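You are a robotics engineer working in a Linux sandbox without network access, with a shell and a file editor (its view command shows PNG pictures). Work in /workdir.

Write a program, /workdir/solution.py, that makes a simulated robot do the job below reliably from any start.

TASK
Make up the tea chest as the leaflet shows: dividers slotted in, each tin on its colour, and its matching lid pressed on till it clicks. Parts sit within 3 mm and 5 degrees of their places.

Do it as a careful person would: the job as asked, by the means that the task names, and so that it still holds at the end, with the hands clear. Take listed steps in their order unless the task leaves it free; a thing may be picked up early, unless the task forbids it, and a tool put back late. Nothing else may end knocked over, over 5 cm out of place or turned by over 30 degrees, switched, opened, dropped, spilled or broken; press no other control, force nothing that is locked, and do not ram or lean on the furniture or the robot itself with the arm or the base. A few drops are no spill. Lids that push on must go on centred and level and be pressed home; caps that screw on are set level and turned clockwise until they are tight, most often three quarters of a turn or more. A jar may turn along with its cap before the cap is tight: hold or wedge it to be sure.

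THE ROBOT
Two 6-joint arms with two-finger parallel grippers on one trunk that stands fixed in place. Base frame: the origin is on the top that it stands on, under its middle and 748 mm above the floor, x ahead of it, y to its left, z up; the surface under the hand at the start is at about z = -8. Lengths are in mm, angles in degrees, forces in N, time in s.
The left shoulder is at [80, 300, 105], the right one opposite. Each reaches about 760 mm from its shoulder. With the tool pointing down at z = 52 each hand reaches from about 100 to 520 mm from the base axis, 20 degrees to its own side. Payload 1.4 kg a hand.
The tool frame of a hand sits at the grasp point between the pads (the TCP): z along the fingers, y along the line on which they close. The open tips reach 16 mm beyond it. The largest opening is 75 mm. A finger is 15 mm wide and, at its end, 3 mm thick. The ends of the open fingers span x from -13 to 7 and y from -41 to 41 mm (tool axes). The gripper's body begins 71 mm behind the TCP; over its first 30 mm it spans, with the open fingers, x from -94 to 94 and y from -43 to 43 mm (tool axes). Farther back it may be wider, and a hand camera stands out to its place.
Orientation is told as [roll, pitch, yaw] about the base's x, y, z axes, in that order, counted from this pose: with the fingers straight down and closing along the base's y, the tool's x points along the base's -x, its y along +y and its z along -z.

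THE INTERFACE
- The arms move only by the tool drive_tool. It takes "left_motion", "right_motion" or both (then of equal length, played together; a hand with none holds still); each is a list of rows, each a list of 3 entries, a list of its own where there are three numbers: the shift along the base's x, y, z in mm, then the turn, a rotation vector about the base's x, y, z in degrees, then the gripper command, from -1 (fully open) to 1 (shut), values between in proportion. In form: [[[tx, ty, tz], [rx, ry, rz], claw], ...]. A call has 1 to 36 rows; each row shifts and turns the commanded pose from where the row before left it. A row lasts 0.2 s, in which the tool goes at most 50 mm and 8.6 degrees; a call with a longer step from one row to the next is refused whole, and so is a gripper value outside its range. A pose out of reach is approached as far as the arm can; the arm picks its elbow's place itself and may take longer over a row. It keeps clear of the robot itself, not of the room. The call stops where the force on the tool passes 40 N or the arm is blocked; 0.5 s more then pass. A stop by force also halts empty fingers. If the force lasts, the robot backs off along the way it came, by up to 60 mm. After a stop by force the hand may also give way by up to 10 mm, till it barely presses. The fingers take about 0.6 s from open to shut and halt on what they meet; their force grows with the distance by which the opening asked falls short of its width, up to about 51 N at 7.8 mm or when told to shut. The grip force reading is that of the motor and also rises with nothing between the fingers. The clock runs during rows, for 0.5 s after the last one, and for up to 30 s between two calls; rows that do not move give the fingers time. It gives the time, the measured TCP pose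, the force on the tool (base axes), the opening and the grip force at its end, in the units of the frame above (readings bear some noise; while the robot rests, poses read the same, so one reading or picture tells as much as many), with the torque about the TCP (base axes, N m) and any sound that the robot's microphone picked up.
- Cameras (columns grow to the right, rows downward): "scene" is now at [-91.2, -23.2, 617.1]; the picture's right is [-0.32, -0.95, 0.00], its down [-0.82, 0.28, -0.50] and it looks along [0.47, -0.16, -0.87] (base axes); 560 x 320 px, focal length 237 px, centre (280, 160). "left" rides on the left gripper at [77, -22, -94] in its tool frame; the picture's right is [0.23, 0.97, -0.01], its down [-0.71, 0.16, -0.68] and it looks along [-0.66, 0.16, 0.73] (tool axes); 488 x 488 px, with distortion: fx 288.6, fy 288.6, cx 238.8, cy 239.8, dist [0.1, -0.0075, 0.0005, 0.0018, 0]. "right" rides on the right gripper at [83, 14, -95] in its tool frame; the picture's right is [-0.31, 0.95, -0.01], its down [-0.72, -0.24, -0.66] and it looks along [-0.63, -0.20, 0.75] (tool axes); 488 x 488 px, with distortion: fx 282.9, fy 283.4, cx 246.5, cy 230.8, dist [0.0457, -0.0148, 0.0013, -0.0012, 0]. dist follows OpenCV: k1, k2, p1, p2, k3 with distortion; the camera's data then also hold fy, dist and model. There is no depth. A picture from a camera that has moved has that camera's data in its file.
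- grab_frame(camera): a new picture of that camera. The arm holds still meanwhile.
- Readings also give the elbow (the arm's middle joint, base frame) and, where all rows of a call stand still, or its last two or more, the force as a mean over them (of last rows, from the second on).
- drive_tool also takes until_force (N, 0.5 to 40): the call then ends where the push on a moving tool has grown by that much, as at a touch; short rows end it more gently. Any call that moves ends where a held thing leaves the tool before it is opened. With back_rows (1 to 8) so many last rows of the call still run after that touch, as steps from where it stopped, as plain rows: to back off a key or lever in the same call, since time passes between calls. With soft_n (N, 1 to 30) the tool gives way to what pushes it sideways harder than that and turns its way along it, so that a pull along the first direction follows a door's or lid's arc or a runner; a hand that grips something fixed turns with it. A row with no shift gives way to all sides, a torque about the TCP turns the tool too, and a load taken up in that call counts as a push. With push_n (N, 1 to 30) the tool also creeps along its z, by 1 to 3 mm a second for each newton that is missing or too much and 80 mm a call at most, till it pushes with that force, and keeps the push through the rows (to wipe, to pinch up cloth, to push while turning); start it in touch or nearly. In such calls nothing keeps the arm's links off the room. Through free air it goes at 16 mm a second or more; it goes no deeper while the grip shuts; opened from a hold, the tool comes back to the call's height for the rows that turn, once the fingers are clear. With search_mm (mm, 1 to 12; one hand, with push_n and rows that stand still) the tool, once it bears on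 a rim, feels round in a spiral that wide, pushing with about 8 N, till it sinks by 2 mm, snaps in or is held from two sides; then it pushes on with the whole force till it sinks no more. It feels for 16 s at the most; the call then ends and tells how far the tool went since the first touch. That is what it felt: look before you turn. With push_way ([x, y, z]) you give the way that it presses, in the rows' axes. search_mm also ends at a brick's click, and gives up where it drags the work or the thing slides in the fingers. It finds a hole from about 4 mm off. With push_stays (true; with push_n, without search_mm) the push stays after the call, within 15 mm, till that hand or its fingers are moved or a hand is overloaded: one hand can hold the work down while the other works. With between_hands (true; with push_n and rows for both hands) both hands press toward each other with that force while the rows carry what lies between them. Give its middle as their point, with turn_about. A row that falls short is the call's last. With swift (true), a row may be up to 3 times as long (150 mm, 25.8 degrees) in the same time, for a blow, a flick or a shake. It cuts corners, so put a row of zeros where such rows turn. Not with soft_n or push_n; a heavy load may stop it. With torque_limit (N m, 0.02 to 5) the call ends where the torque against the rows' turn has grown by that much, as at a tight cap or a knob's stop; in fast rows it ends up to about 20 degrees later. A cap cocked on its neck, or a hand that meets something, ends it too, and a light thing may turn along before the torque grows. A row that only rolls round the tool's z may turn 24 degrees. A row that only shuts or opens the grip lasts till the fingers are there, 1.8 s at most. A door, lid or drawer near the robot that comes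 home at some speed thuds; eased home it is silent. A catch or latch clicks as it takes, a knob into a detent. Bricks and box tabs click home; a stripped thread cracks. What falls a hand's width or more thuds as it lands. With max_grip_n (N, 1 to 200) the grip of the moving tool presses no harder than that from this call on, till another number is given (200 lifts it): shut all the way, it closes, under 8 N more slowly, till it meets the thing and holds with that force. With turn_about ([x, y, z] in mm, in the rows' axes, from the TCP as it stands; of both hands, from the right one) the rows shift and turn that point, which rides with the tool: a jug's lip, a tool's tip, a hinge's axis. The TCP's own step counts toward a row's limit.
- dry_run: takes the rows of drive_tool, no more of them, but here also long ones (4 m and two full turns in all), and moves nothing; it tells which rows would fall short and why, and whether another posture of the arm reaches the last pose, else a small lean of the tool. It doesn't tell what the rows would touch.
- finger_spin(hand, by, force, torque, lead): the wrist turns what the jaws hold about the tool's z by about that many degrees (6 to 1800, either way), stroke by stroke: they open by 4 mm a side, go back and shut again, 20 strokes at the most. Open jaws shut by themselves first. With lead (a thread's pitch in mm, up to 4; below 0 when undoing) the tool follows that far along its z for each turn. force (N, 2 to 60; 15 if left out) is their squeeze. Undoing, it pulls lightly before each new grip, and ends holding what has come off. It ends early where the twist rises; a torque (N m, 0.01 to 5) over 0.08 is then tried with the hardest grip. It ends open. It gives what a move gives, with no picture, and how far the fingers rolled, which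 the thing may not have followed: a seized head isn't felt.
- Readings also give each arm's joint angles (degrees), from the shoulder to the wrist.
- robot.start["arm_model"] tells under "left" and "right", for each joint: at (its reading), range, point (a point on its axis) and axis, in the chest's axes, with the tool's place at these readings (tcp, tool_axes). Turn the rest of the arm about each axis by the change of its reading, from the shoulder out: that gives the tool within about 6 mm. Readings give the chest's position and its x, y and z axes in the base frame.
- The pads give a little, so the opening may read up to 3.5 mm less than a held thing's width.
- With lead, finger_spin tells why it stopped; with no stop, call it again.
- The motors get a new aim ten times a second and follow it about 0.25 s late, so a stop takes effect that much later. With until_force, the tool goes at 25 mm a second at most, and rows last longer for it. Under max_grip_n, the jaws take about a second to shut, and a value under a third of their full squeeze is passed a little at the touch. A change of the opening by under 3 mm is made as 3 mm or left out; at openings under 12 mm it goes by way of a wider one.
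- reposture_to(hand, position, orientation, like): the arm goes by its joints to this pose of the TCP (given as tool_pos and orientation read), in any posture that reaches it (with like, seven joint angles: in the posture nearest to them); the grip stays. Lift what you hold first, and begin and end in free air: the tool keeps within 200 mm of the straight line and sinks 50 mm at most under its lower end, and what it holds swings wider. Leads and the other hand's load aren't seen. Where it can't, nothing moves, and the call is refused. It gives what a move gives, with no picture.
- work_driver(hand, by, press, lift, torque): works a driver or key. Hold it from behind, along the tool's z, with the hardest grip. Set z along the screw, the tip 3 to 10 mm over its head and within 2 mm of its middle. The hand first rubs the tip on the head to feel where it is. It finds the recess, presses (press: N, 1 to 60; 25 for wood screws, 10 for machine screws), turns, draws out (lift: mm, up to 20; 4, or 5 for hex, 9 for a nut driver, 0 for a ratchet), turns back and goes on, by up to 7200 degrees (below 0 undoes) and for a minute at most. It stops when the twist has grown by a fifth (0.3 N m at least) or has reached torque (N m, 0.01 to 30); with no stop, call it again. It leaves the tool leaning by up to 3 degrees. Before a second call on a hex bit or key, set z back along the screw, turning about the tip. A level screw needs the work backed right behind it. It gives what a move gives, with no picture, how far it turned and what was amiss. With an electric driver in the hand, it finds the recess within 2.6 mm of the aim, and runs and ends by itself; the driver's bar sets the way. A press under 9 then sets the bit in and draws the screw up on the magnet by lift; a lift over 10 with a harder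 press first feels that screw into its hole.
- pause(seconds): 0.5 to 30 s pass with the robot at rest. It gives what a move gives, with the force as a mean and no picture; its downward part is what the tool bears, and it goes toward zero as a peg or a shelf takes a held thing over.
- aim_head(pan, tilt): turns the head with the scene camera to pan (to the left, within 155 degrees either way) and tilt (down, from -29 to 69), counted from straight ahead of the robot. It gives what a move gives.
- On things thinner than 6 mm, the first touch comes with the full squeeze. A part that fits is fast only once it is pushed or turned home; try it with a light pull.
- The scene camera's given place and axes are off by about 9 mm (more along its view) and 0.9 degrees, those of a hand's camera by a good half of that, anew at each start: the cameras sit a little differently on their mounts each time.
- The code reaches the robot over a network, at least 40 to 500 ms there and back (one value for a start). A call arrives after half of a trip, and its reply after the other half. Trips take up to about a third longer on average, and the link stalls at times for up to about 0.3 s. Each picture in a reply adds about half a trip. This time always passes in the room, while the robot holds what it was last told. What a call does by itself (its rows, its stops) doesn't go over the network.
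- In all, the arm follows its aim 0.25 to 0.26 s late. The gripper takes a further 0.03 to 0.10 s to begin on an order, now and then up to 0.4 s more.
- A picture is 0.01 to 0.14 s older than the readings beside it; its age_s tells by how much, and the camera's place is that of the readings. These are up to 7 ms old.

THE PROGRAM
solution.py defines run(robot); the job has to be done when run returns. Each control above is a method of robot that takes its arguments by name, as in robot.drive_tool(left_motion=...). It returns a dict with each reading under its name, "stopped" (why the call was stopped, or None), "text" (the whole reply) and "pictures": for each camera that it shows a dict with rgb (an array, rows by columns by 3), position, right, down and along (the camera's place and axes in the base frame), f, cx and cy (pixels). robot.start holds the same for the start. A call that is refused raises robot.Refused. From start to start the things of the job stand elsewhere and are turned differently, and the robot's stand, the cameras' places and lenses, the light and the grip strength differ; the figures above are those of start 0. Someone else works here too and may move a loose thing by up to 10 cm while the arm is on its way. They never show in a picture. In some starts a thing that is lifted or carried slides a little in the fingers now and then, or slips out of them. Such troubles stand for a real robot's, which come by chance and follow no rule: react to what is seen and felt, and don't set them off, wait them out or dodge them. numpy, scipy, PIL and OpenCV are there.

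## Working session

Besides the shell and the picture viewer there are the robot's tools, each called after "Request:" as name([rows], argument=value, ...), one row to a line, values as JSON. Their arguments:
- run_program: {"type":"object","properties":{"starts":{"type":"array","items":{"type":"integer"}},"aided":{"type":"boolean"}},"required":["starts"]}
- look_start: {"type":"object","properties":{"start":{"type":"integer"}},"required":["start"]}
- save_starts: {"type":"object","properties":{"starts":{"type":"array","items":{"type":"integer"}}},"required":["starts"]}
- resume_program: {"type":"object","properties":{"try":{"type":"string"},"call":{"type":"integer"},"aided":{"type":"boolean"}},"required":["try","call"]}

Start 0 reads:
clock: 0.0
left_tool_pos: [396.7, 294.2, 112.6]
left_orientation: [-0.7, 0.7, 0.4]
left_contact_force: [0.2, -0.1, 0.3]
left_torque: [0.02, -0.01, 0.01]
left_opening: 74.9
left_grip_force: 0.2
left_joint angles: [0.5, 25.0, 0.0, 76.9, 78.8, 89.3, 0.9]
left_elbow: [192.1, 299.0, 344.1]
right_tool_pos: [187.5, -630.6, 116.1]
right_orientation: [-0.3, 0.4, -1.2]
right_contact_force: [-0.6, -0.3, 0.6]
right_torque: [0.01, 0.02, 0.0]
right_opening: 74.9
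right_grip_force: 0.1
right_joint angles: [-62.4, 22.5, 0.0, 79.7, 77.7, 90.5, -61.2]
right_elbow: [116.0, -407.0, 349.0]
chest position: [0.1, 0.1, 105.0]
chest axes: [[1.0, 0.0, 0.0], [0.0, 1.0, 0.0], [0.0, 0.0, 1.0]]
head pan, tilt: [-18.6, 60.3]
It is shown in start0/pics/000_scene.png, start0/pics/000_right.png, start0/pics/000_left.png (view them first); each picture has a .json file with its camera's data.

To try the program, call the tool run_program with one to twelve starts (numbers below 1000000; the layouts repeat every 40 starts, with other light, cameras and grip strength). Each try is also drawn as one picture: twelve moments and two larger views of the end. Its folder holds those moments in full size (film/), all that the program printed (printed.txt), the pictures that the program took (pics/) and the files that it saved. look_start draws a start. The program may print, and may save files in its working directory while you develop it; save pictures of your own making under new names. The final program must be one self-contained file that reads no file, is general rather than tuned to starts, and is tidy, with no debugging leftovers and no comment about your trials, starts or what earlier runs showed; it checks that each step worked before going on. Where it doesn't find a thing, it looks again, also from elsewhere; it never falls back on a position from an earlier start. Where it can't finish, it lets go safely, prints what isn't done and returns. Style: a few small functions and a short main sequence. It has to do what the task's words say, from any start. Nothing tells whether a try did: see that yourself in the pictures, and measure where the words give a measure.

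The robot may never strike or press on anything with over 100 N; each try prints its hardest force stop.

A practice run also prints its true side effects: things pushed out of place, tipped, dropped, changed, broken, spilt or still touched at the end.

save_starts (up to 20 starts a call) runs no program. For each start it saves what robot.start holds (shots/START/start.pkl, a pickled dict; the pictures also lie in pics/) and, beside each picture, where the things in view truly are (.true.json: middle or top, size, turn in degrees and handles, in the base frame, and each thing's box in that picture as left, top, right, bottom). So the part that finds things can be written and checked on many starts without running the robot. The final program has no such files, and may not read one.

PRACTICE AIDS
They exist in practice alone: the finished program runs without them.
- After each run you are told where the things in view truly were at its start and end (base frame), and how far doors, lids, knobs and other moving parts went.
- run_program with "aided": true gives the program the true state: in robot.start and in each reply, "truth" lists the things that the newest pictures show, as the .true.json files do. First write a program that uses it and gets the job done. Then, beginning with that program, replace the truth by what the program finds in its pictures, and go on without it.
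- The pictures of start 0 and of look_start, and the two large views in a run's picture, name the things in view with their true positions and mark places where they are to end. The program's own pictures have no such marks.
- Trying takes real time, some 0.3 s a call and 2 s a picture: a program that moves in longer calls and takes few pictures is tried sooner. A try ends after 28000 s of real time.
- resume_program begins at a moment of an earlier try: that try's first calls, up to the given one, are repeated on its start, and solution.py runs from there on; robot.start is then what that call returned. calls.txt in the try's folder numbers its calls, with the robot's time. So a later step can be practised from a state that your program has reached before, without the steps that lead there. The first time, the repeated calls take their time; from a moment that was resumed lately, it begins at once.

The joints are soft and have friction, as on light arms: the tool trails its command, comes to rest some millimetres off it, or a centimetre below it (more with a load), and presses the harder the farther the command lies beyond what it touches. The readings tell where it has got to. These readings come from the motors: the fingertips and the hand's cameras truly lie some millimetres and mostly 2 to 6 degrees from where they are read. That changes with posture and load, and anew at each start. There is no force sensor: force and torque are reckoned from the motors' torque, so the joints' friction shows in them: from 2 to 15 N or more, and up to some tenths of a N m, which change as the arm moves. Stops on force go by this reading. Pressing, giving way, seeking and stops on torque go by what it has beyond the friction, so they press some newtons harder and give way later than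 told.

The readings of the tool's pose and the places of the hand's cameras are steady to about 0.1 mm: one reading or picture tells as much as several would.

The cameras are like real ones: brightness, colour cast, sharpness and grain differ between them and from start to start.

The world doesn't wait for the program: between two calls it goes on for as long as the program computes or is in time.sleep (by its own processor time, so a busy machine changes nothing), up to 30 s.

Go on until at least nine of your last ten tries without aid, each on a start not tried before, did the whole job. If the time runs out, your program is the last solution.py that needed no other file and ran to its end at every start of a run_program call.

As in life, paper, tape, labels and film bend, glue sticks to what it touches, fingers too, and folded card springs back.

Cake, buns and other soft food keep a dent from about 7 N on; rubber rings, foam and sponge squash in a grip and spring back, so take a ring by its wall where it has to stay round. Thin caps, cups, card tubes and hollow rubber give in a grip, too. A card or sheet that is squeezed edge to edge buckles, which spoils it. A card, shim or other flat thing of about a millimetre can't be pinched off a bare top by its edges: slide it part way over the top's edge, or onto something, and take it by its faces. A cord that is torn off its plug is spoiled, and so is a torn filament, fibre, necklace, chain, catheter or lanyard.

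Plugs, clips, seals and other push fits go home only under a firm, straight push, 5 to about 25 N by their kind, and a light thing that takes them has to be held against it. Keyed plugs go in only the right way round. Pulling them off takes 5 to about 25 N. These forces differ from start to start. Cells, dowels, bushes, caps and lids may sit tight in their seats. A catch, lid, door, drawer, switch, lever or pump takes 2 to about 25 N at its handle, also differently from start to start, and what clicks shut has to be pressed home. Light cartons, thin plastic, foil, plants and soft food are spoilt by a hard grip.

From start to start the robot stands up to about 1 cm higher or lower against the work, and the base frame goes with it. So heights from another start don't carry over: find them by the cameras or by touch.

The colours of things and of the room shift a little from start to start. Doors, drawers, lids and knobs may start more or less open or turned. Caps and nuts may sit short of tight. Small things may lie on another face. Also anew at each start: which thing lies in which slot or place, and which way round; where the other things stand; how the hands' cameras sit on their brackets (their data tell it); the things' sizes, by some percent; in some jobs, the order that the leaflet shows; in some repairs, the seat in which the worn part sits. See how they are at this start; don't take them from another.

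```bash
cd /workdir; ls -laR . | head -50; nproc; free -g; python3 -c "import cv2, scipy, numpy; print(cv2.__version__, scipy.__version__, numpy.__version__)"; cat start0/pics/*.json
```

```text
.:
total 16
drwxr-xr-x  4 agent agent 4096 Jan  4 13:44 .
drwxr-xr-x 22 root  root  4096 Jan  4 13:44 ..
drwxr-xr-x  2 agent agent 4096 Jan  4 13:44 pics
drwxr-xr-x  3 agent agent 4096 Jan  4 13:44 start0

./pics:
total 8
drwxr-xr-x 2 agent agent 4096 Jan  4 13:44 .
drwxr-xr-x 4 agent agent 4096 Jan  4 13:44 ..

./start0:
total 12
drwxr-xr-x 3 agent agent 4096 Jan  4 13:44 .
drwxr-xr-x 4 agent agent 4096 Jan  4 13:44 ..
drwxr-xr-x 2 agent agent 4096 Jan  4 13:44 pics

./start0/pics:
total 852
drwxr-xr-x 2 agent agent   4096 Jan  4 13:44 .
drwxr-xr-x 3 agent agent   4096 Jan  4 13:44 ..
-rw-r--r-- 1 agent agent    270 Jan  1  1970 000_left.json
-rw-r--r-- 1 agent agent 267337 Jan  1  1970 000_left.png
-rw-r--r-- 1 agent agent    274 Jan  1  1970 000_right.json
-rw-r--r-- 1 agent agent 293080 Jan  1  1970 000_right.png
-rw-r--r-- 1 agent agent    196 Jan  1  1970 000_scene.json
-rw-r--r-- 1 agent agent 282656 Jan  1  1970 000_scene.png
2
               total        used        free      shared  buff/cache   available
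Mem:               3           0           3           0           0           3
Swap:              0           0           0
4.12.0 1.16.1 2.3.5
{"position": [323.0, 273.3, 207.8], "right": [-0.2373, 0.9714, -0.0019], "down": [0.7199, 0.1771, 0.6711], "along": [0.6523, 0.1579, -0.7413], "f": 288.6, "cx": 238.8, "cy": 239.8, "fy": 288.6, "dist": [0.1, -0.0075, 0.0005, 0.0018, 0], "model": "radial", "age_s": 0.02}{"position": [105.3, -612.9, 210.1], "right": [0.3265, 0.9452, 0.0024], "down": [0.7161, -0.249, 0.6521], "along": [0.617, -0.2112, -0.7582], "f": 282.9, "cx": 246.5, "cy": 230.8, "fy": 283.4, "dist": [0.0457, -0.0148, 0.0013, -0.0012, 0], "model": "radial", "age_s": 0.047}{"position": [-91.2, -23.2, 617.1], "right": [-0.3193, -0.9477, 0.0], "down": [-0.8231, 0.2773, -0.4956], "along": [0.4697, -0.1582, -0.8685], "f": 237.1, "cx": 280.0, "cy": 160.0, "age_s": 0.033}
```

View /workdir/start0/pics/000_scene.png

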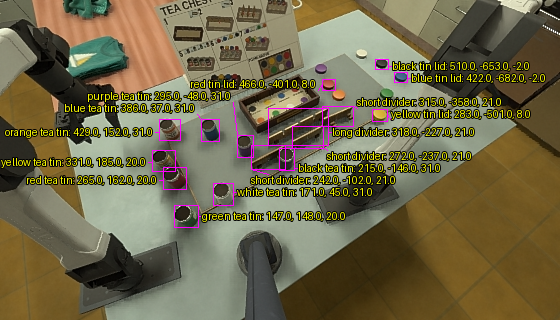

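View /workdir/start0/pics/000_right.png

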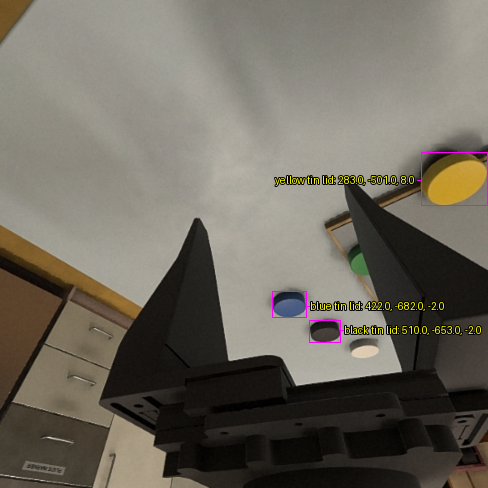

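View /workdir/start0/pics/000_left.png

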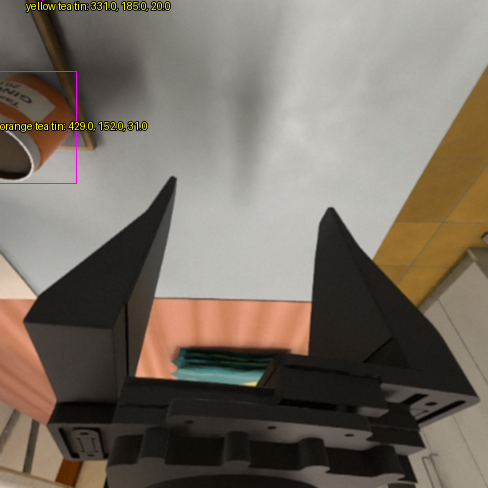

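Request:
save_starts(starts=[0,1,2,3,4,5,6,7,8,9,10,11])

```text
shots/0: start.pkl, pics/000_scene.true.json, pics/000_right.true.json, pics/000_left.true.json
shots/1: start.pkl, pics/000_scene.true.json, pics/000_right.true.json, pics/000_left.true.json
shots/2: start.pkl, pics/000_scene.true.json, pics/000_right.true.json, pics/000_left.true.json
shots/3: start.pkl, pics/000_scene.true.json, pics/000_right.true.json, pics/000_left.true.json
shots/4: start.pkl, pics/000_scene.true.json, pics/000_right.true.json, pics/000_left.true.json
shots/5: start.pkl, pics/000_scene.true.json, pics/000_right.true.json, pics/000_left.true.json
shots/6: start.pkl, pics/000_scene.true.json, pics/000_right.true.json, pics/000_left.true.json
shots/7: start.pkl, pics/000_scene.true.json, pics/000_right.true.json, pics/000_left.true.json
shots/8: start.pkl, pics/000_scene.true.json, pics/000_right.true.json, pics/000_left.true.json
shots/9: start.pkl, pics/000_scene.true.json, pics/000_right.true.json, pics/000_left.true.json
shots/10: start.pkl, pics/000_scene.true.json, pics/000_right.true.json, pics/000_left.true.json
shots/11: start.pkl, pics/000_scene.true.json, pics/000_right.true.json, pics/000_left.true.json
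```

Request:
look_start(start=1)

```text
clock: 0.0
left_tool_pos: [396.5, 293.1, 112.7]
left_orientation: [-0.8, 0.8, 0.5]
left_contact_force: [-0.3, -0.9, -1.0]
left_torque: [0.0, -0.03, 0.01]
left_opening: 75.0
left_grip_force: 0.0
left_joint angles: [0.6, 25.0, 0.0, 76.9, 78.8, 89.2, 1.1]
left_elbow: [192.0, 299.1, 344.0]
right_tool_pos: [397.6, -293.7, 120.8]
right_orientation: [0.9, 1.3, -0.6]
right_contact_force: [-0.7, 0.3, -0.2]
right_torque: [0.01, -0.02, 0.03]
right_opening: 75.0
right_grip_force: 0.1
right_joint angles: [0.5, 25.9, 0.0, 73.9, 81.5, 89.1, 1.1]
right_elbow: [195.2, -299.1, 341.9]
chest position: [0.0, -0.0, 105.0]
chest axes: [[1.0, 0.0, 0.0], [0.0, 1.0, 0.0], [0.0, 0.0, 1.0]]
head pan, tilt: [22.4, 56.7]
pictures: runs/002_start1/pics/000_scene.png, runs/002_start1/pics/000_right.png, runs/002_start1/pics/000_left.png
```

```bash
cd /workdir; cat shots/0/pics/000_scene.true.json; echo; ls shots/0/pics; python3 -c "
import pickle
s=pickle.load(open('shots/0/start.pkl','rb'))
for k,v in s.items():
    if k=='pictures':
        for c,p in v.items(): print(c,{a:(b if a!='rgb' else b.shape) for a,b in p.items()})
    else: print(k,v)
"
python3 -c "
import cv2,numpy as np
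ims=[cv2.imread(f'shots/{i}/pics/000_scene.png') for i in range(12)]
cv2.imwrite('pics/m.png',np.vstack([np.hstack(ims[i:i+3]) for i in range(0,12,3)]))
cv2.imwrite('pics/s0.png',cv2.resize(ims[0][0:240,130:430],None,fx=5,fy=5,interpolation=cv2.INTER_CUBIC))
"
```

```text
{"time_s": 0.0, "things": [{"name": "long divider", "centre": [318.0, -227.0, 21.0], "size": [222.0, 5.0, 38.0], "yaw": -78.0, "tilt": 0, "foot_top_z": [2.0, 40.0], "box": [268, 108, 328, 145]}, {"name": "short divider", "centre": [242.0, -102.0, 21.0], "size": [108.0, 5.0, 38.0], "yaw": 102.0, "tilt": 0, "foot_top_z": [2.0, 40.0], "box": [251, 145, 285, 169]}, {"name": "short divider", "centre": [272.0, -237.0, 21.0], "size": [108.0, 5.0, 38.0], "yaw": 102.0, "tilt": 0, "foot_top_z": [2.0, 40.0], "box": [292, 126, 323, 148]}, {"name": "short divider", "centre": [315.0, -358.0, 21.0], "size": [108.0, 5.0, 38.0], "yaw": 98.0, "tilt": 0, "foot_top_z": [2.0, 40.0], "box": [322, 106, 353, 126]}, {"name": "black tea tin", "centre": [215.0, -146.0, 31.0], "size": [42.0, 42.0, 57.0], "yaw": 32.0, "tilt": 0, "foot_top_z": [2.0, 59.0], "box": [279, 148, 294, 170]}, {"name": "yellow tea tin", "centre": [331.0, 185.0, 20.0], "size": [42.0, 42.0, 57.0], "yaw": -87.0, "tilt": 0, "foot_top_z": [-8.0, 49.0], "box": [152, 150, 175, 171]}, {"name": "blue tea tin", "centre": [386.0, 37.0, 31.0], "size": [42.0, 42.0, 57.0], "yaw": 64.0, "tilt": 0, "foot_top_z": [2.0, 59.0], "box": [201, 119, 219, 141]}, {"name": "red tea tin", "centre": [265.0, 162.0, 20.0], "size": [42.0, 42.0, 57.0], "yaw": 69.0, "tilt": 0, "foot_top_z": [-8.0, 49.0], "box": [163, 167, 186, 189]}, {"name": "orange tea tin", "centre": [429.0, 152.0, 31.0], "size": [42.0, 42.0, 57.0], "yaw": -81.0, "tilt": 0, "foot_top_z": [2.0, 59.0], "box": [159, 119,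 180, 140]}, {"name": "green tea tin", "centre": [147.0, 148.0, 20.0], "size": [42.0, 42.0, 57.0], "yaw": 34.0, "tilt": 0, "foot_top_z": [-8.0, 49.0], "box": [174, 205, 198, 227]}, {"name": "white tea tin", "centre": [171.0, 45.0, 31.0], "size": [42.0, 42.0, 57.0], "yaw": 106.0, "tilt": 0, "foot_top_z": [2.0, 59.0], "box": [213, 183, 233, 205]}, {"name": "purple tea tin", "centre": [295.0, -48.0, 31.0], "size": [42.0, 42.0, 57.0], "yaw": 41.0, "tilt": 0, "foot_top_z": [2.0, 59.0], "box": [237, 135, 253, 157]}, {"name": "black tin lid", "centre": [510.0, -653.0, -2.0], "size": [45.0, 45.0, 12.0], "yaw": 66.0, "tilt": 0, "foot_top_z": [-8.0, 4.0], "box": [375, 59, 388, 69]}, {"name": "yellow tin lid", "centre": [283.0, -501.0, 8.0], "size": [45.0, 45.0, 12.0], "yaw": -65.0, "tilt": 0, "foot_top_z": [2.0, 15.0], "box": [372, 109, 387, 121]}, {"name": "blue tin lid", "centre": [422.0, -682.0, -2.0], "size": [45.0, 45.0, 12.0], "yaw": -124.0, "tilt": 0, "foot_top_z": [-8.0, 4.0], "box": [394, 72, 407, 82]}, {"name": "red tin lid", "centre": [466.0, -401.0, 8.0], "size": [45.0, 45.0, 12.0], "yaw": -88.0, "tilt": 0, "foot_top_z": [2.0, 15.0], "box": [322, 79, 335, 90]}]}
000_left.json
000_left.png
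000_left.true.json
000_right.json
000_right.png
000_right.true.json
000_scene.json
000_scene.png
000_scene.true.json
stopped None
text clock: 0.0
left_tool_pos: [396.7, 294.2, 112.6]
left_orientation: [-0.7, 0.7, 0.4]
left_contact_force: [0.2, -0.1, 0.3]
left_torque: [0.02, -0.01, 0.01]
left_opening: 74.9
left_grip_force: 0.2
left_joint angles: [0.5, 25.0, 0.0, 76.9, 78.8, 89.3, 0.9]
left_elbow: [192.1, 299.0, 344.1]
right_tool_pos: [187.5, -630.6, 116.1]
right_orientation: [-0.3, 0.4, -1.2]
right_contact_force: [-0.6, -0.3, 0.6]
right_torque: [0.01, 0.02, 0.0]
right_opening: 74.9
right_grip_force: 0.1
right_joint angles: [-62.4, 22.5, 0.0, 79.7, 77.7, 90.5, -61.2]
right_elbow: [116.0, -407.0, 349.0]
chest position: [0.1, 0.1, 105.0]
chest axes: [[1.0, 0.0, 0.0], [0.0, 1.0, 0.0], [0.0, 0.0, 1.0]]
head pan, tilt: [-18.6, 60.3]
clock 0.0
left_tool_pos [396.7, 294.2, 112.6]
left_orientation [-0.7, 0.7, 0.4]
left_contact_force [0.2, -0.1, 0.3]
left_torque [0.02, -0.01, 0.01]
left_opening 74.9
left_grip_force 0.2
left_joint angles [0.5, 25.0, 0.0, 76.9, 78.8, 89.3, 0.9]
left_elbow [192.1, 299.0, 344.1]
right_tool_pos [187.5, -630.6, 116.1]
right_orientation [-0.3, 0.4, -1.2]
right_contact_force [-0.6, -0.3, 0.6]
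right_torque [0.01, 0.02, 0.0]
right_opening 74.9
right_grip_force 0.1
right_joint angles [-62.4, 22.5, 0.0, 79.7, 77.7, 90.5, -61.2]
right_elbow [116.0, -407.0, 349.0]
chest position [0.1, 0.1, 105.0]
chest axes [[1.0, 0.0, 0.0], [0.0, 1.0, 0.0], [0.0, 0.0, 1.0]]
head pan, tilt [-18.6, 60.3]
scene {'position': array([-91.2, -23.2, 617.1]), 'right': array([-0.3193, -0.9477,  0.    ]), 'down': array([-0.8231,  0.2773, -0.4956]), 'along': array([ 0.4697, -0.1582, -0.8685]), 'f': 237.1, 'cx': 280.0, 'cy': 160.0, 'age_s': 0.033, 'rgb': (320, 560, 3)}
right {'position': array([ 105.3, -612.9,  210.1]), 'right': array([0.3265, 0.9452, 0.0024]), 'down': array([ 0.7161, -0.249 ,  0.6521]), 'along': array([ 0.617 , -0.2112, -0.7582]), 'f': 282.9, 'cx': 246.5, 'cy': 230.8, 'fy': 283.4, 'dist': array([ 0.0457, -0.0148,  0.0013, -0.0012,  0.    ]), 'model': 'radial', 'age_s': 0.047, 'rgb': (488, 488, 3)}
left {'position': array([323. , 273.3, 207.8]), 'right': array([-0.2373,  0.9714, -0.0019]), 'down': array([0.7199, 0.1771, 0.6711]), 'along': array([ 0.6523,  0.1579, -0.7413]), 'f': 288.6, 'cx': 238.8, 'cy': 239.8, 'fy': 288.6, 'dist': array([ 0.1   , -0.0075,  0.0005,  0.0018,  0.    ]), 'model': 'radial', 'age_s': 0.02, 'rgb': (488, 488, 3)}
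arm_model {'left': {'at': [0.54, 24.99, 0.0, 76.95, 78.76, 89.29, 0.9], 'range': [[-148.0, 173.0], [-88.0, 118.0], [0.0, 0.0], [2.0, 175.0], [-88.0, 88.0], [2.0, 178.0], [-118.0, 118.0]], 'point': [[60.0, 300.0, -40.9], [80.0, 299.8, 0.0], [80.0, 299.8, 0.0], [191.5, 298.7, 239.3], [443.6, 296.4, 247.4], [482.2, 296.0, 172.9], [442.3, 296.0, 138.1]], 'axis': [[0.0, 0.0, -1.0], [0.0094, 1.0, 0.0], [0.0, 0.0, 0.0], [0.0094, 1.0, 0.0], [0.0094, 1.0, 0.0], [0.9999, -0.0094, -0.0121], [0.0123, 0.0122, 0.9999]], 'slides': [False, False, False, False, False, False, False], 'tcp': [396.7, 294.1, 7.6], 'tool_axes': [[-0.9999, -0.0063, 0.0123], [-0.0064, 0.9999, -0.0121], [-0.0123, -0.0122, -0.9999]]}, 'right': {'at': [-62.43, 22.46, 0.0, 79.75, 77.71, 90.53, -61.18], 'range': [[-148.0, 173.0], [-88.0, 118.0], [0.0, 0.0], [2.0, 175.0], [-88.0, 88.0], [2.0, 178.0], [-118.0, 118.0]], 'point': [[60.0, -300.0, -40.9], [69.3, -317.7, 0.0], [69.3, -317.7, 0.0], [116.0, -407.1, 244.0], [232.7, -630.6, 250.8], [251.0, -665.8, 176.9], [232.5, -630.9, 141.5]], 'axis': [[0.0, 0.0, 1.0], [0.8864, 0.4629, 0.0], [0.0, 0.0, 0.0], [0.8864, 0.4629, 0.0], [0.8864, 0.4629, 0.0], [-0.4629, 0.8864, -0.0014], [-0.0076, -0.0056, -1.0]], 'slides': [False, False, False, False, False, False, False], 'tcp': [187.5, -630.7, 10.9], 'tool_axes': [[-0.9997, 0.0218, 0.0075], [0.0217, 0.9997, -0.0058], [-0.0076, -0.0056, -1.0]]}}
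```

View /workdir/pics/m.png

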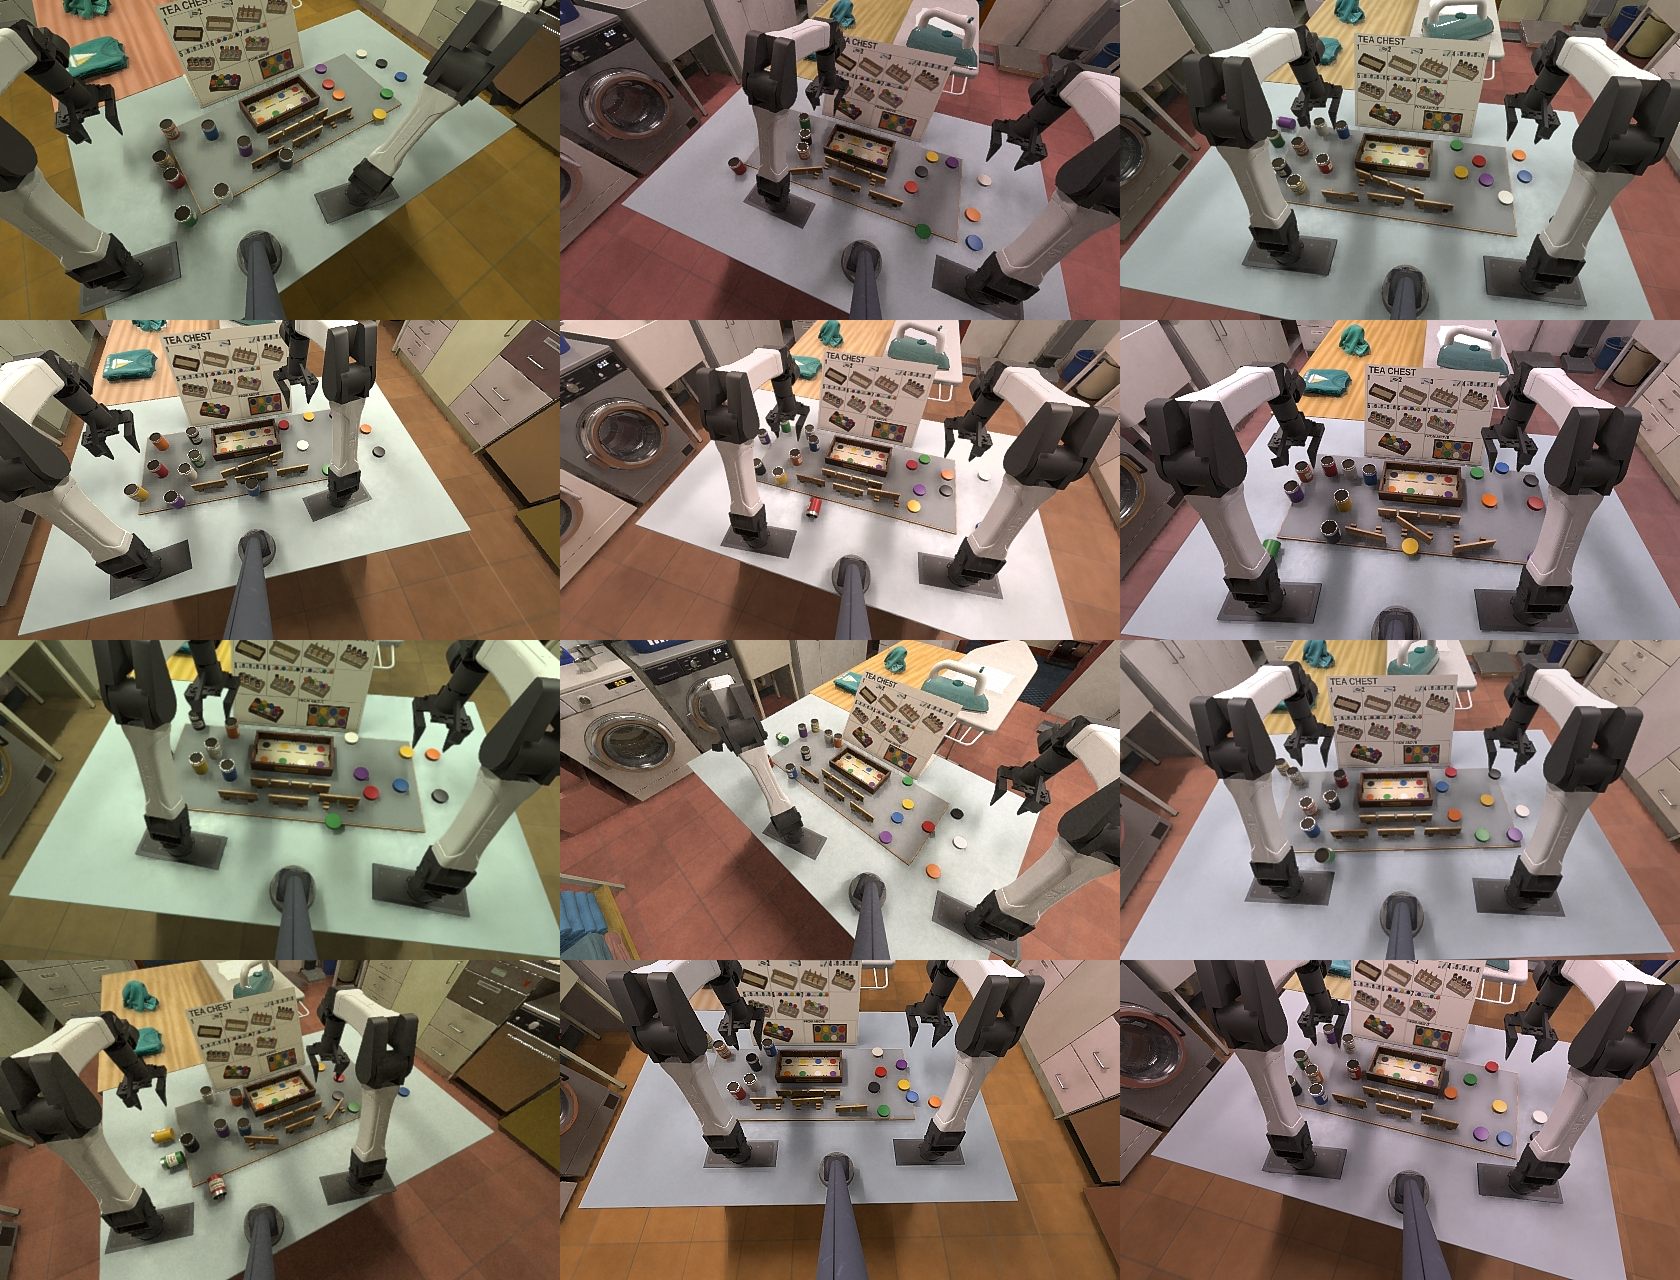

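View /workdir/pics/s0.png

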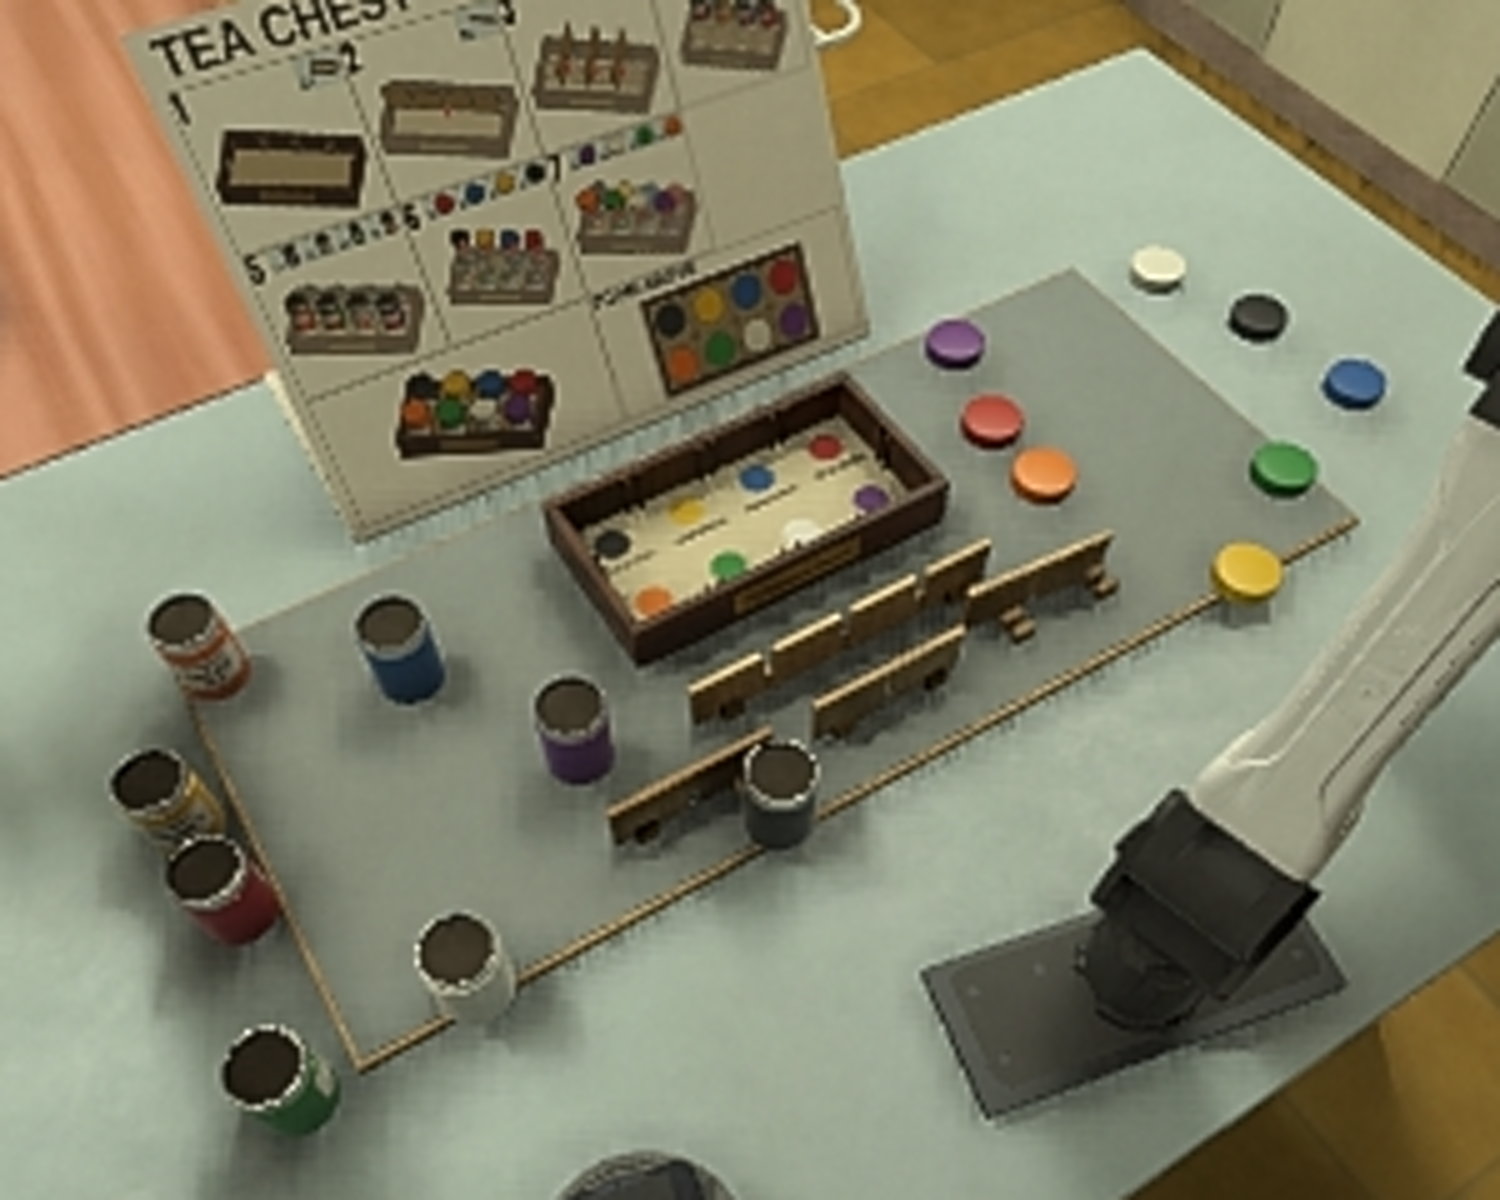

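View /workdir/runs/002_start1/pics/000_scene.png

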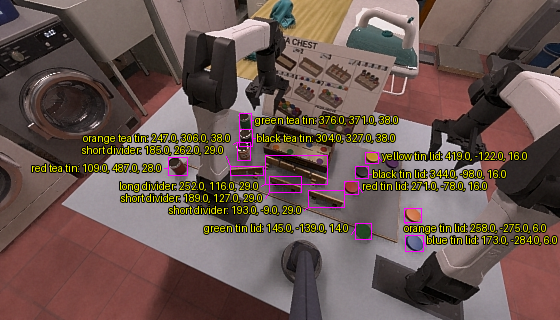

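Request:
save_starts(starts=[12,13,14,15,16,17,18,19,20,21,22,23,24,25,26,27,28,29,30,31])

```text
shots/12: start.pkl, pics/000_scene.true.json, pics/000_right.true.json, pics/000_left.true.json
shots/13: start.pkl, pics/000_scene.true.json, pics/000_right.true.json, pics/000_left.true.json
shots/14: start.pkl, pics/000_scene.true.json, pics/000_right.true.json, pics/000_left.true.json
shots/15: start.pkl, pics/000_scene.true.json, pics/000_right.true.json, pics/000_left.true.json
shots/16: start.pkl, pics/000_scene.true.json, pics/000_right.true.json, pics/000_left.true.json
shots/17: start.pkl, pics/000_scene.true.json, pics/000_right.true.json, pics/000_left.true.json
shots/18: start.pkl, pics/000_scene.true.json, pics/000_right.true.json, pics/000_left.true.json
shots/19: start.pkl, pics/000_scene.true.json, pics/000_right.true.json, pics/000_left.true.json
shots/20: start.pkl, pics/000_scene.true.json, pics/000_right.true.json, pics/000_left.true.json
shots/21: start.pkl, pics/000_scene.true.json, pics/000_right.true.json, pics/000_left.true.json
shots/22: start.pkl, pics/000_scene.true.json, pics/000_right.true.json, pics/000_left.true.json
shots/23: start.pkl, pics/000_scene.true.json, pics/000_right.true.json, pics/000_left.true.json
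shots/24: start.pkl, pics/000_scene.true.json, pics/000_right.true.json, pics/000_left.true.json
shots/25: start.pkl, pics/000_scene.true.json, pics/000_right.true.json, pics/000_left.true.json
shots/26: start.pkl, pics/000_scene.true.json, pics/000_right.true.json, pics/000_left.true.json
shots/27: start.pkl, pics/000_scene.true.json, pics/000_right.true.json, pics/000_left.true.json
shots/28: start.pkl, pics/000_scene.true.json, pics/000_right.true.json, pics/000_left.true.json
shots/29: start.pkl, pics/000_scene.true.json, pics/000_right.true.json, pics/000_left.true.json
shots/30: start.pkl, pics/000_scene.true.json, pics/000_right.true.json, pics/000_left.true.json
shots/31: start.pkl, pics/000_scene.true.json, pics/000_right.true.json, pics/000_left.true.json
```

Request:
save_starts(starts=[32,33,34,35,36,37,38,39,40,41,42,43])

```text
shots/32: start.pkl, pics/000_scene.true.json, pics/000_right.true.json, pics/000_left.true.json
shots/33: start.pkl, pics/000_scene.true.json, pics/000_right.true.json, pics/000_left.true.json
shots/34: start.pkl, pics/000_scene.true.json, pics/000_right.true.json, pics/000_left.true.json
shots/35: start.pkl, pics/000_scene.true.json, pics/000_right.true.json, pics/000_left.true.json
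shots/36: start.pkl, pics/000_scene.true.json, pics/000_right.true.json, pics/000_left.true.json
shots/37: start.pkl, pics/000_scene.true.json, pics/000_right.true.json, pics/000_left.true.json
shots/38: start.pkl, pics/000_scene.true.json, pics/000_right.true.json, pics/000_left.true.json
shots/39: start.pkl, pics/000_scene.true.json, pics/000_right.true.json, pics/000_left.true.json
shots/40: start.pkl, pics/000_scene.true.json, pics/000_right.true.json, pics/000_left.true.json
shots/41: start.pkl, pics/000_scene.true.json, pics/000_right.true.json, pics/000_left.true.json
shots/42: start.pkl, pics/000_scene.true.json, pics/000_right.true.json, pics/000_left.true.json
shots/43: start.pkl, pics/000_scene.true.json, pics/000_right.true.json, pics/000_left.true.json
```

```bash
cd /workdir; python3 -c "
import cv2,numpy as np
ims=[cv2.imread(f'shots/{i}/pics/000_scene.png') for i in range(12,44)]
cv2.imwrite('pics/m.png',np.vstack([np.hstack(ims[i:i+3]) for i in range(0,15,3)]))
cv2.imwrite('pics/m2.png',np.vstack([np.hstack(ims[i:i+3]) for i in range(15,30,3)]))
import json,glob
for s in range(44):
    T={}
    for f in glob.glob(f'shots/{s}/pics/*.true.json'):
        for t in json.load(open(f))['things']:
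            T[(t['name'],tuple(t['centre']))]=t
    sz={}
    for t in T.values():
        k=t['name'].split()[-1] if 'divider' not in t['name'] else t['name'][0]
        sz[k]=[int(x) for x in t['size']]
    L=[t for t in T.values() if t['name']=='long divider']
    print(s,len(T),list(sz.values()),[(t['name'],t['tilt']) for t in T.values() if t['tilt']>2],L and (L[0]['centre'],L[0]['yaw']))
"
```

```text
0 16 [[222, 5, 38], [108, 5, 38], [42, 42, 57], [45, 45, 12]] [] ([318.0, -227.0, 21.0], -78.0)
1 16 [[218, 5, 37], [106, 5, 37], [41, 41, 56], [44, 44, 12]] [('green tin lid', 24)] ([252.0, 116.0, 29.0], 89.0)
2 16 [[216, 5, 37], [105, 5, 37], [41, 41, 56], [44, 44, 12]] [('purple tea tin', 90)] ([269.0, 74.0, 20.0], 74.0)
3 16 [[224, 5, 38], [109, 5, 38], [42, 42, 58], [45, 45, 12]] [] ([268.0, -74.0, 29.0], 92.0)
4 16 [[221, 5, 38], [107, 5, 38], [42, 42, 57], [45, 45, 12]] [('red tea tin', 90)] ([312.0, 45.0, 26.0], 83.0)
5 16 [[233, 5, 40], [113, 5, 40], [44, 44, 60], [47, 47, 13]] [('green tea tin', 90)] ([286.0, -52.0, 24.0], 86.0)
6 16 [[223, 5, 38], [108, 5, 38], [42, 42, 57], [45, 45, 12]] [] ([275.0, 52.0, 23.0], 94.0)
7 16 [[219, 5, 38], [107, 5, 38], [41, 41, 56], [44, 44, 12]] [('green tea tin', 90)] ([317.0, 239.0, 25.0], 75.0)
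8 16 [[220, 5, 38], [107, 5, 38], [41, 41, 57], [44, 44, 12]] [('green tea tin', 19)] ([263.0, 28.0, 28.0], 94.0)
9 16 [[233, 5, 40], [113, 5, 40], [44, 44, 60], [47, 47, 13]] [('yellow tea tin', 90), ('red tea tin', 90), ('green tea tin', 90)] ([331.0, -161.0, 29.0], 104.0)
10 16 [[220, 5, 38], [107, 5, 38], [42, 42, 57], [45, 45, 12]] [] ([264.0, 94.0, 24.0], 90.0)
11 16 [[228, 5, 39], [111, 5, 39], [43, 43, 59], [46, 46, 13]] [] ([278.0, 59.0, 22.0], 81.0)
12 16 [[232, 5, 40], [113, 5, 40], [44, 44, 60], [47, 47, 13]] [('yellow tea tin', 90)] ([302.0, 106.0, 26.0], -107.0)
13 16 [[224, 5, 38], [109, 5, 38], [42, 42, 57], [45, 45, 12]] [('red tin lid', 18)] ([289.0, -22.0, 29.0], 91.0)
14 16 [[228, 5, 39], [111, 5, 39], [43, 43, 59], [46, 46, 13]] [('blue tin lid', 16)] ([295.0, 152.0, 25.0], 90.0)
15 16 [[220, 5, 38], [107, 5, 38], [42, 42, 57], [45, 45, 12]] [('black tea tin', 90), ('yellow tea tin', 90), ('purple tea tin', 90), ('green tin lid', 24)] ([304.0, -26.0, 22.0], 85.0)
16 16 [[221, 5, 38], [108, 5, 38], [42, 42, 57], [45, 45, 12]] [] ([283.0, 58.0, 25.0], -116.0)
17 16 [[233, 5, 40], [113, 5, 40], [44, 44, 60], [47, 47, 13]] [('green tea tin', 90)] ([284.0, 28.0, 25.0], 88.0)
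18 16 [[225, 5, 39], [109, 5, 39], [42, 42, 58], [46, 46, 13]] [('red tea tin', 90), ('green tea tin', 90), ('purple tea tin', 16)] ([304.0, 90.0, 21.0], 93.0)
19 16 [[233, 5, 40], [113, 5, 40], [44, 44, 60], [47, 47, 13]] [] ([354.0, 195.0, 26.0], 59.0)
20 16 [[229, 5, 39], [111, 5, 39], [43, 43, 59], [46, 46, 13]] [('purple tea tin', 90)] ([295.0, -140.0, 30.0], 101.0)
21 16 [[229, 5, 39], [111, 5, 39], [43, 43, 59], [46, 46, 13]] [('red tea tin', 90)] ([349.0, -203.0, 21.0], 121.0)
22 16 [[218, 5, 37], [106, 5, 37], [41, 41, 56], [44, 44, 12]] [('red tea tin', 16)] ([298.0, -141.0, 21.0], 104.0)
23 16 [[224, 5, 38], [109, 5, 38], [42, 42, 58], [45, 45, 12]] [('yellow tea tin', 90), ('green tea tin', 90), ('blue tin lid', 23)] ([295.0, 54.0, 29.0], 87.0)
24 16 [[217, 5, 37], [105, 5, 37], [41, 41, 56], [44, 44, 12]] [('purple tea tin', 90)] ([276.0, 48.0, 20.0], 94.0)
25 16 [[230, 5, 39], [112, 5, 39], [43, 43, 59], [46, 46, 13]] [('purple tea tin', 90), ('black tin lid', 24)] ([319.0, 101.0, 22.0], 75.0)
26 16 [[227, 5, 39], [110, 5, 39], [43, 43, 58], [46, 46, 13]] [('orange tin lid', 14)] ([280.0, -104.0, 22.0], 103.0)
27 16 [[229, 5, 39], [111, 5, 39], [43, 43, 59], [46, 46, 13]] [('black tin lid', 14)] ([357.0, -213.0, 25.0], 102.0)
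28 16 [[221, 5, 38], [107, 5, 38], [42, 42, 57], [45, 45, 12]] [('red tin lid', 21)] ([301.0, 49.0, 29.0], 80.0)
29 16 [[229, 5, 39], [111, 5, 39], [43, 43, 59], [46, 46, 13]] [('black tin lid', 16)] ([286.0, 128.0, 29.0], 97.0)
30 16 [[231, 5, 40], [112, 5, 40], [44, 44, 59], [47, 47, 13]] [('green tea tin', 90), ('white tea tin', 90), ('purple tea tin', 90), ('blue tin lid', 14)] ([319.0, 239.0, 27.0], 78.0)
31 16 [[221, 5, 38], [108, 5, 38], [42, 42, 57], [45, 45, 12]] [('blue tin lid', 22), ('red tin lid', 24)] ([262.0, 114.0, 28.0], 103.0)
32 16 [[222, 5, 38], [108, 5, 38], [42, 42, 57], [45, 45, 12]] [('red tin lid', 22)] ([269.0, 120.0, 20.0], -91.0)
33 16 [[222, 5, 38], [108, 5, 38], [42, 42, 57], [45, 45, 12]] [] ([281.0, -36.0, 23.0], 76.0)
34 16 [[218, 5, 37], [106, 5, 37], [41, 41, 56], [44, 44, 12]] [('red tea tin', 90), ('white tea tin', 90)] ([283.0, 5.0, 24.0], -91.0)
35 16 [[217, 5, 37], [105, 5, 37], [41, 41, 56], [44, 44, 12]] [] ([295.0, 32.0, 21.0], 85.0)
36 16 [[225, 5, 39], [110, 5, 39], [42, 42, 58], [46, 46, 13]] [('yellow tea tin', 90)] ([307.0, 141.0, 25.0], 83.0)
37 16 [[226, 5, 39], [110, 5, 39], [43, 43, 58], [46, 46, 13]] [] ([305.0, -165.0, 27.0], 95.0)
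38 16 [[227, 5, 39], [110, 5, 39], [43, 43, 58], [46, 46, 13]] [] ([296.0, 147.0, 21.0], -103.0)
39 16 [[226, 5, 39], [110, 5, 39], [43, 43, 58], [46, 46, 13]] [] ([293.0, 71.0, 30.0], 97.0)
40 16 [[222, 5, 38], [108, 5, 38], [42, 42, 57], [45, 45, 12]] [] ([318.0, -227.0, 21.0], -78.0)
41 16 [[218, 5, 37], [106, 5, 37], [41, 41, 56], [44, 44, 12]] [('green tin lid', 24)] ([252.0, 116.0, 29.0], 89.0)
42 16 [[216, 5, 37], [105, 5, 37], [41, 41, 56], [44, 44, 12]] [('purple tea tin', 90)] ([269.0, 74.0, 20.0], 74.0)
43 16 [[224, 5, 38], [109, 5, 38], [42, 42, 58], [45, 45, 12]] [] ([268.0, -74.0, 29.0], 92.0)
```

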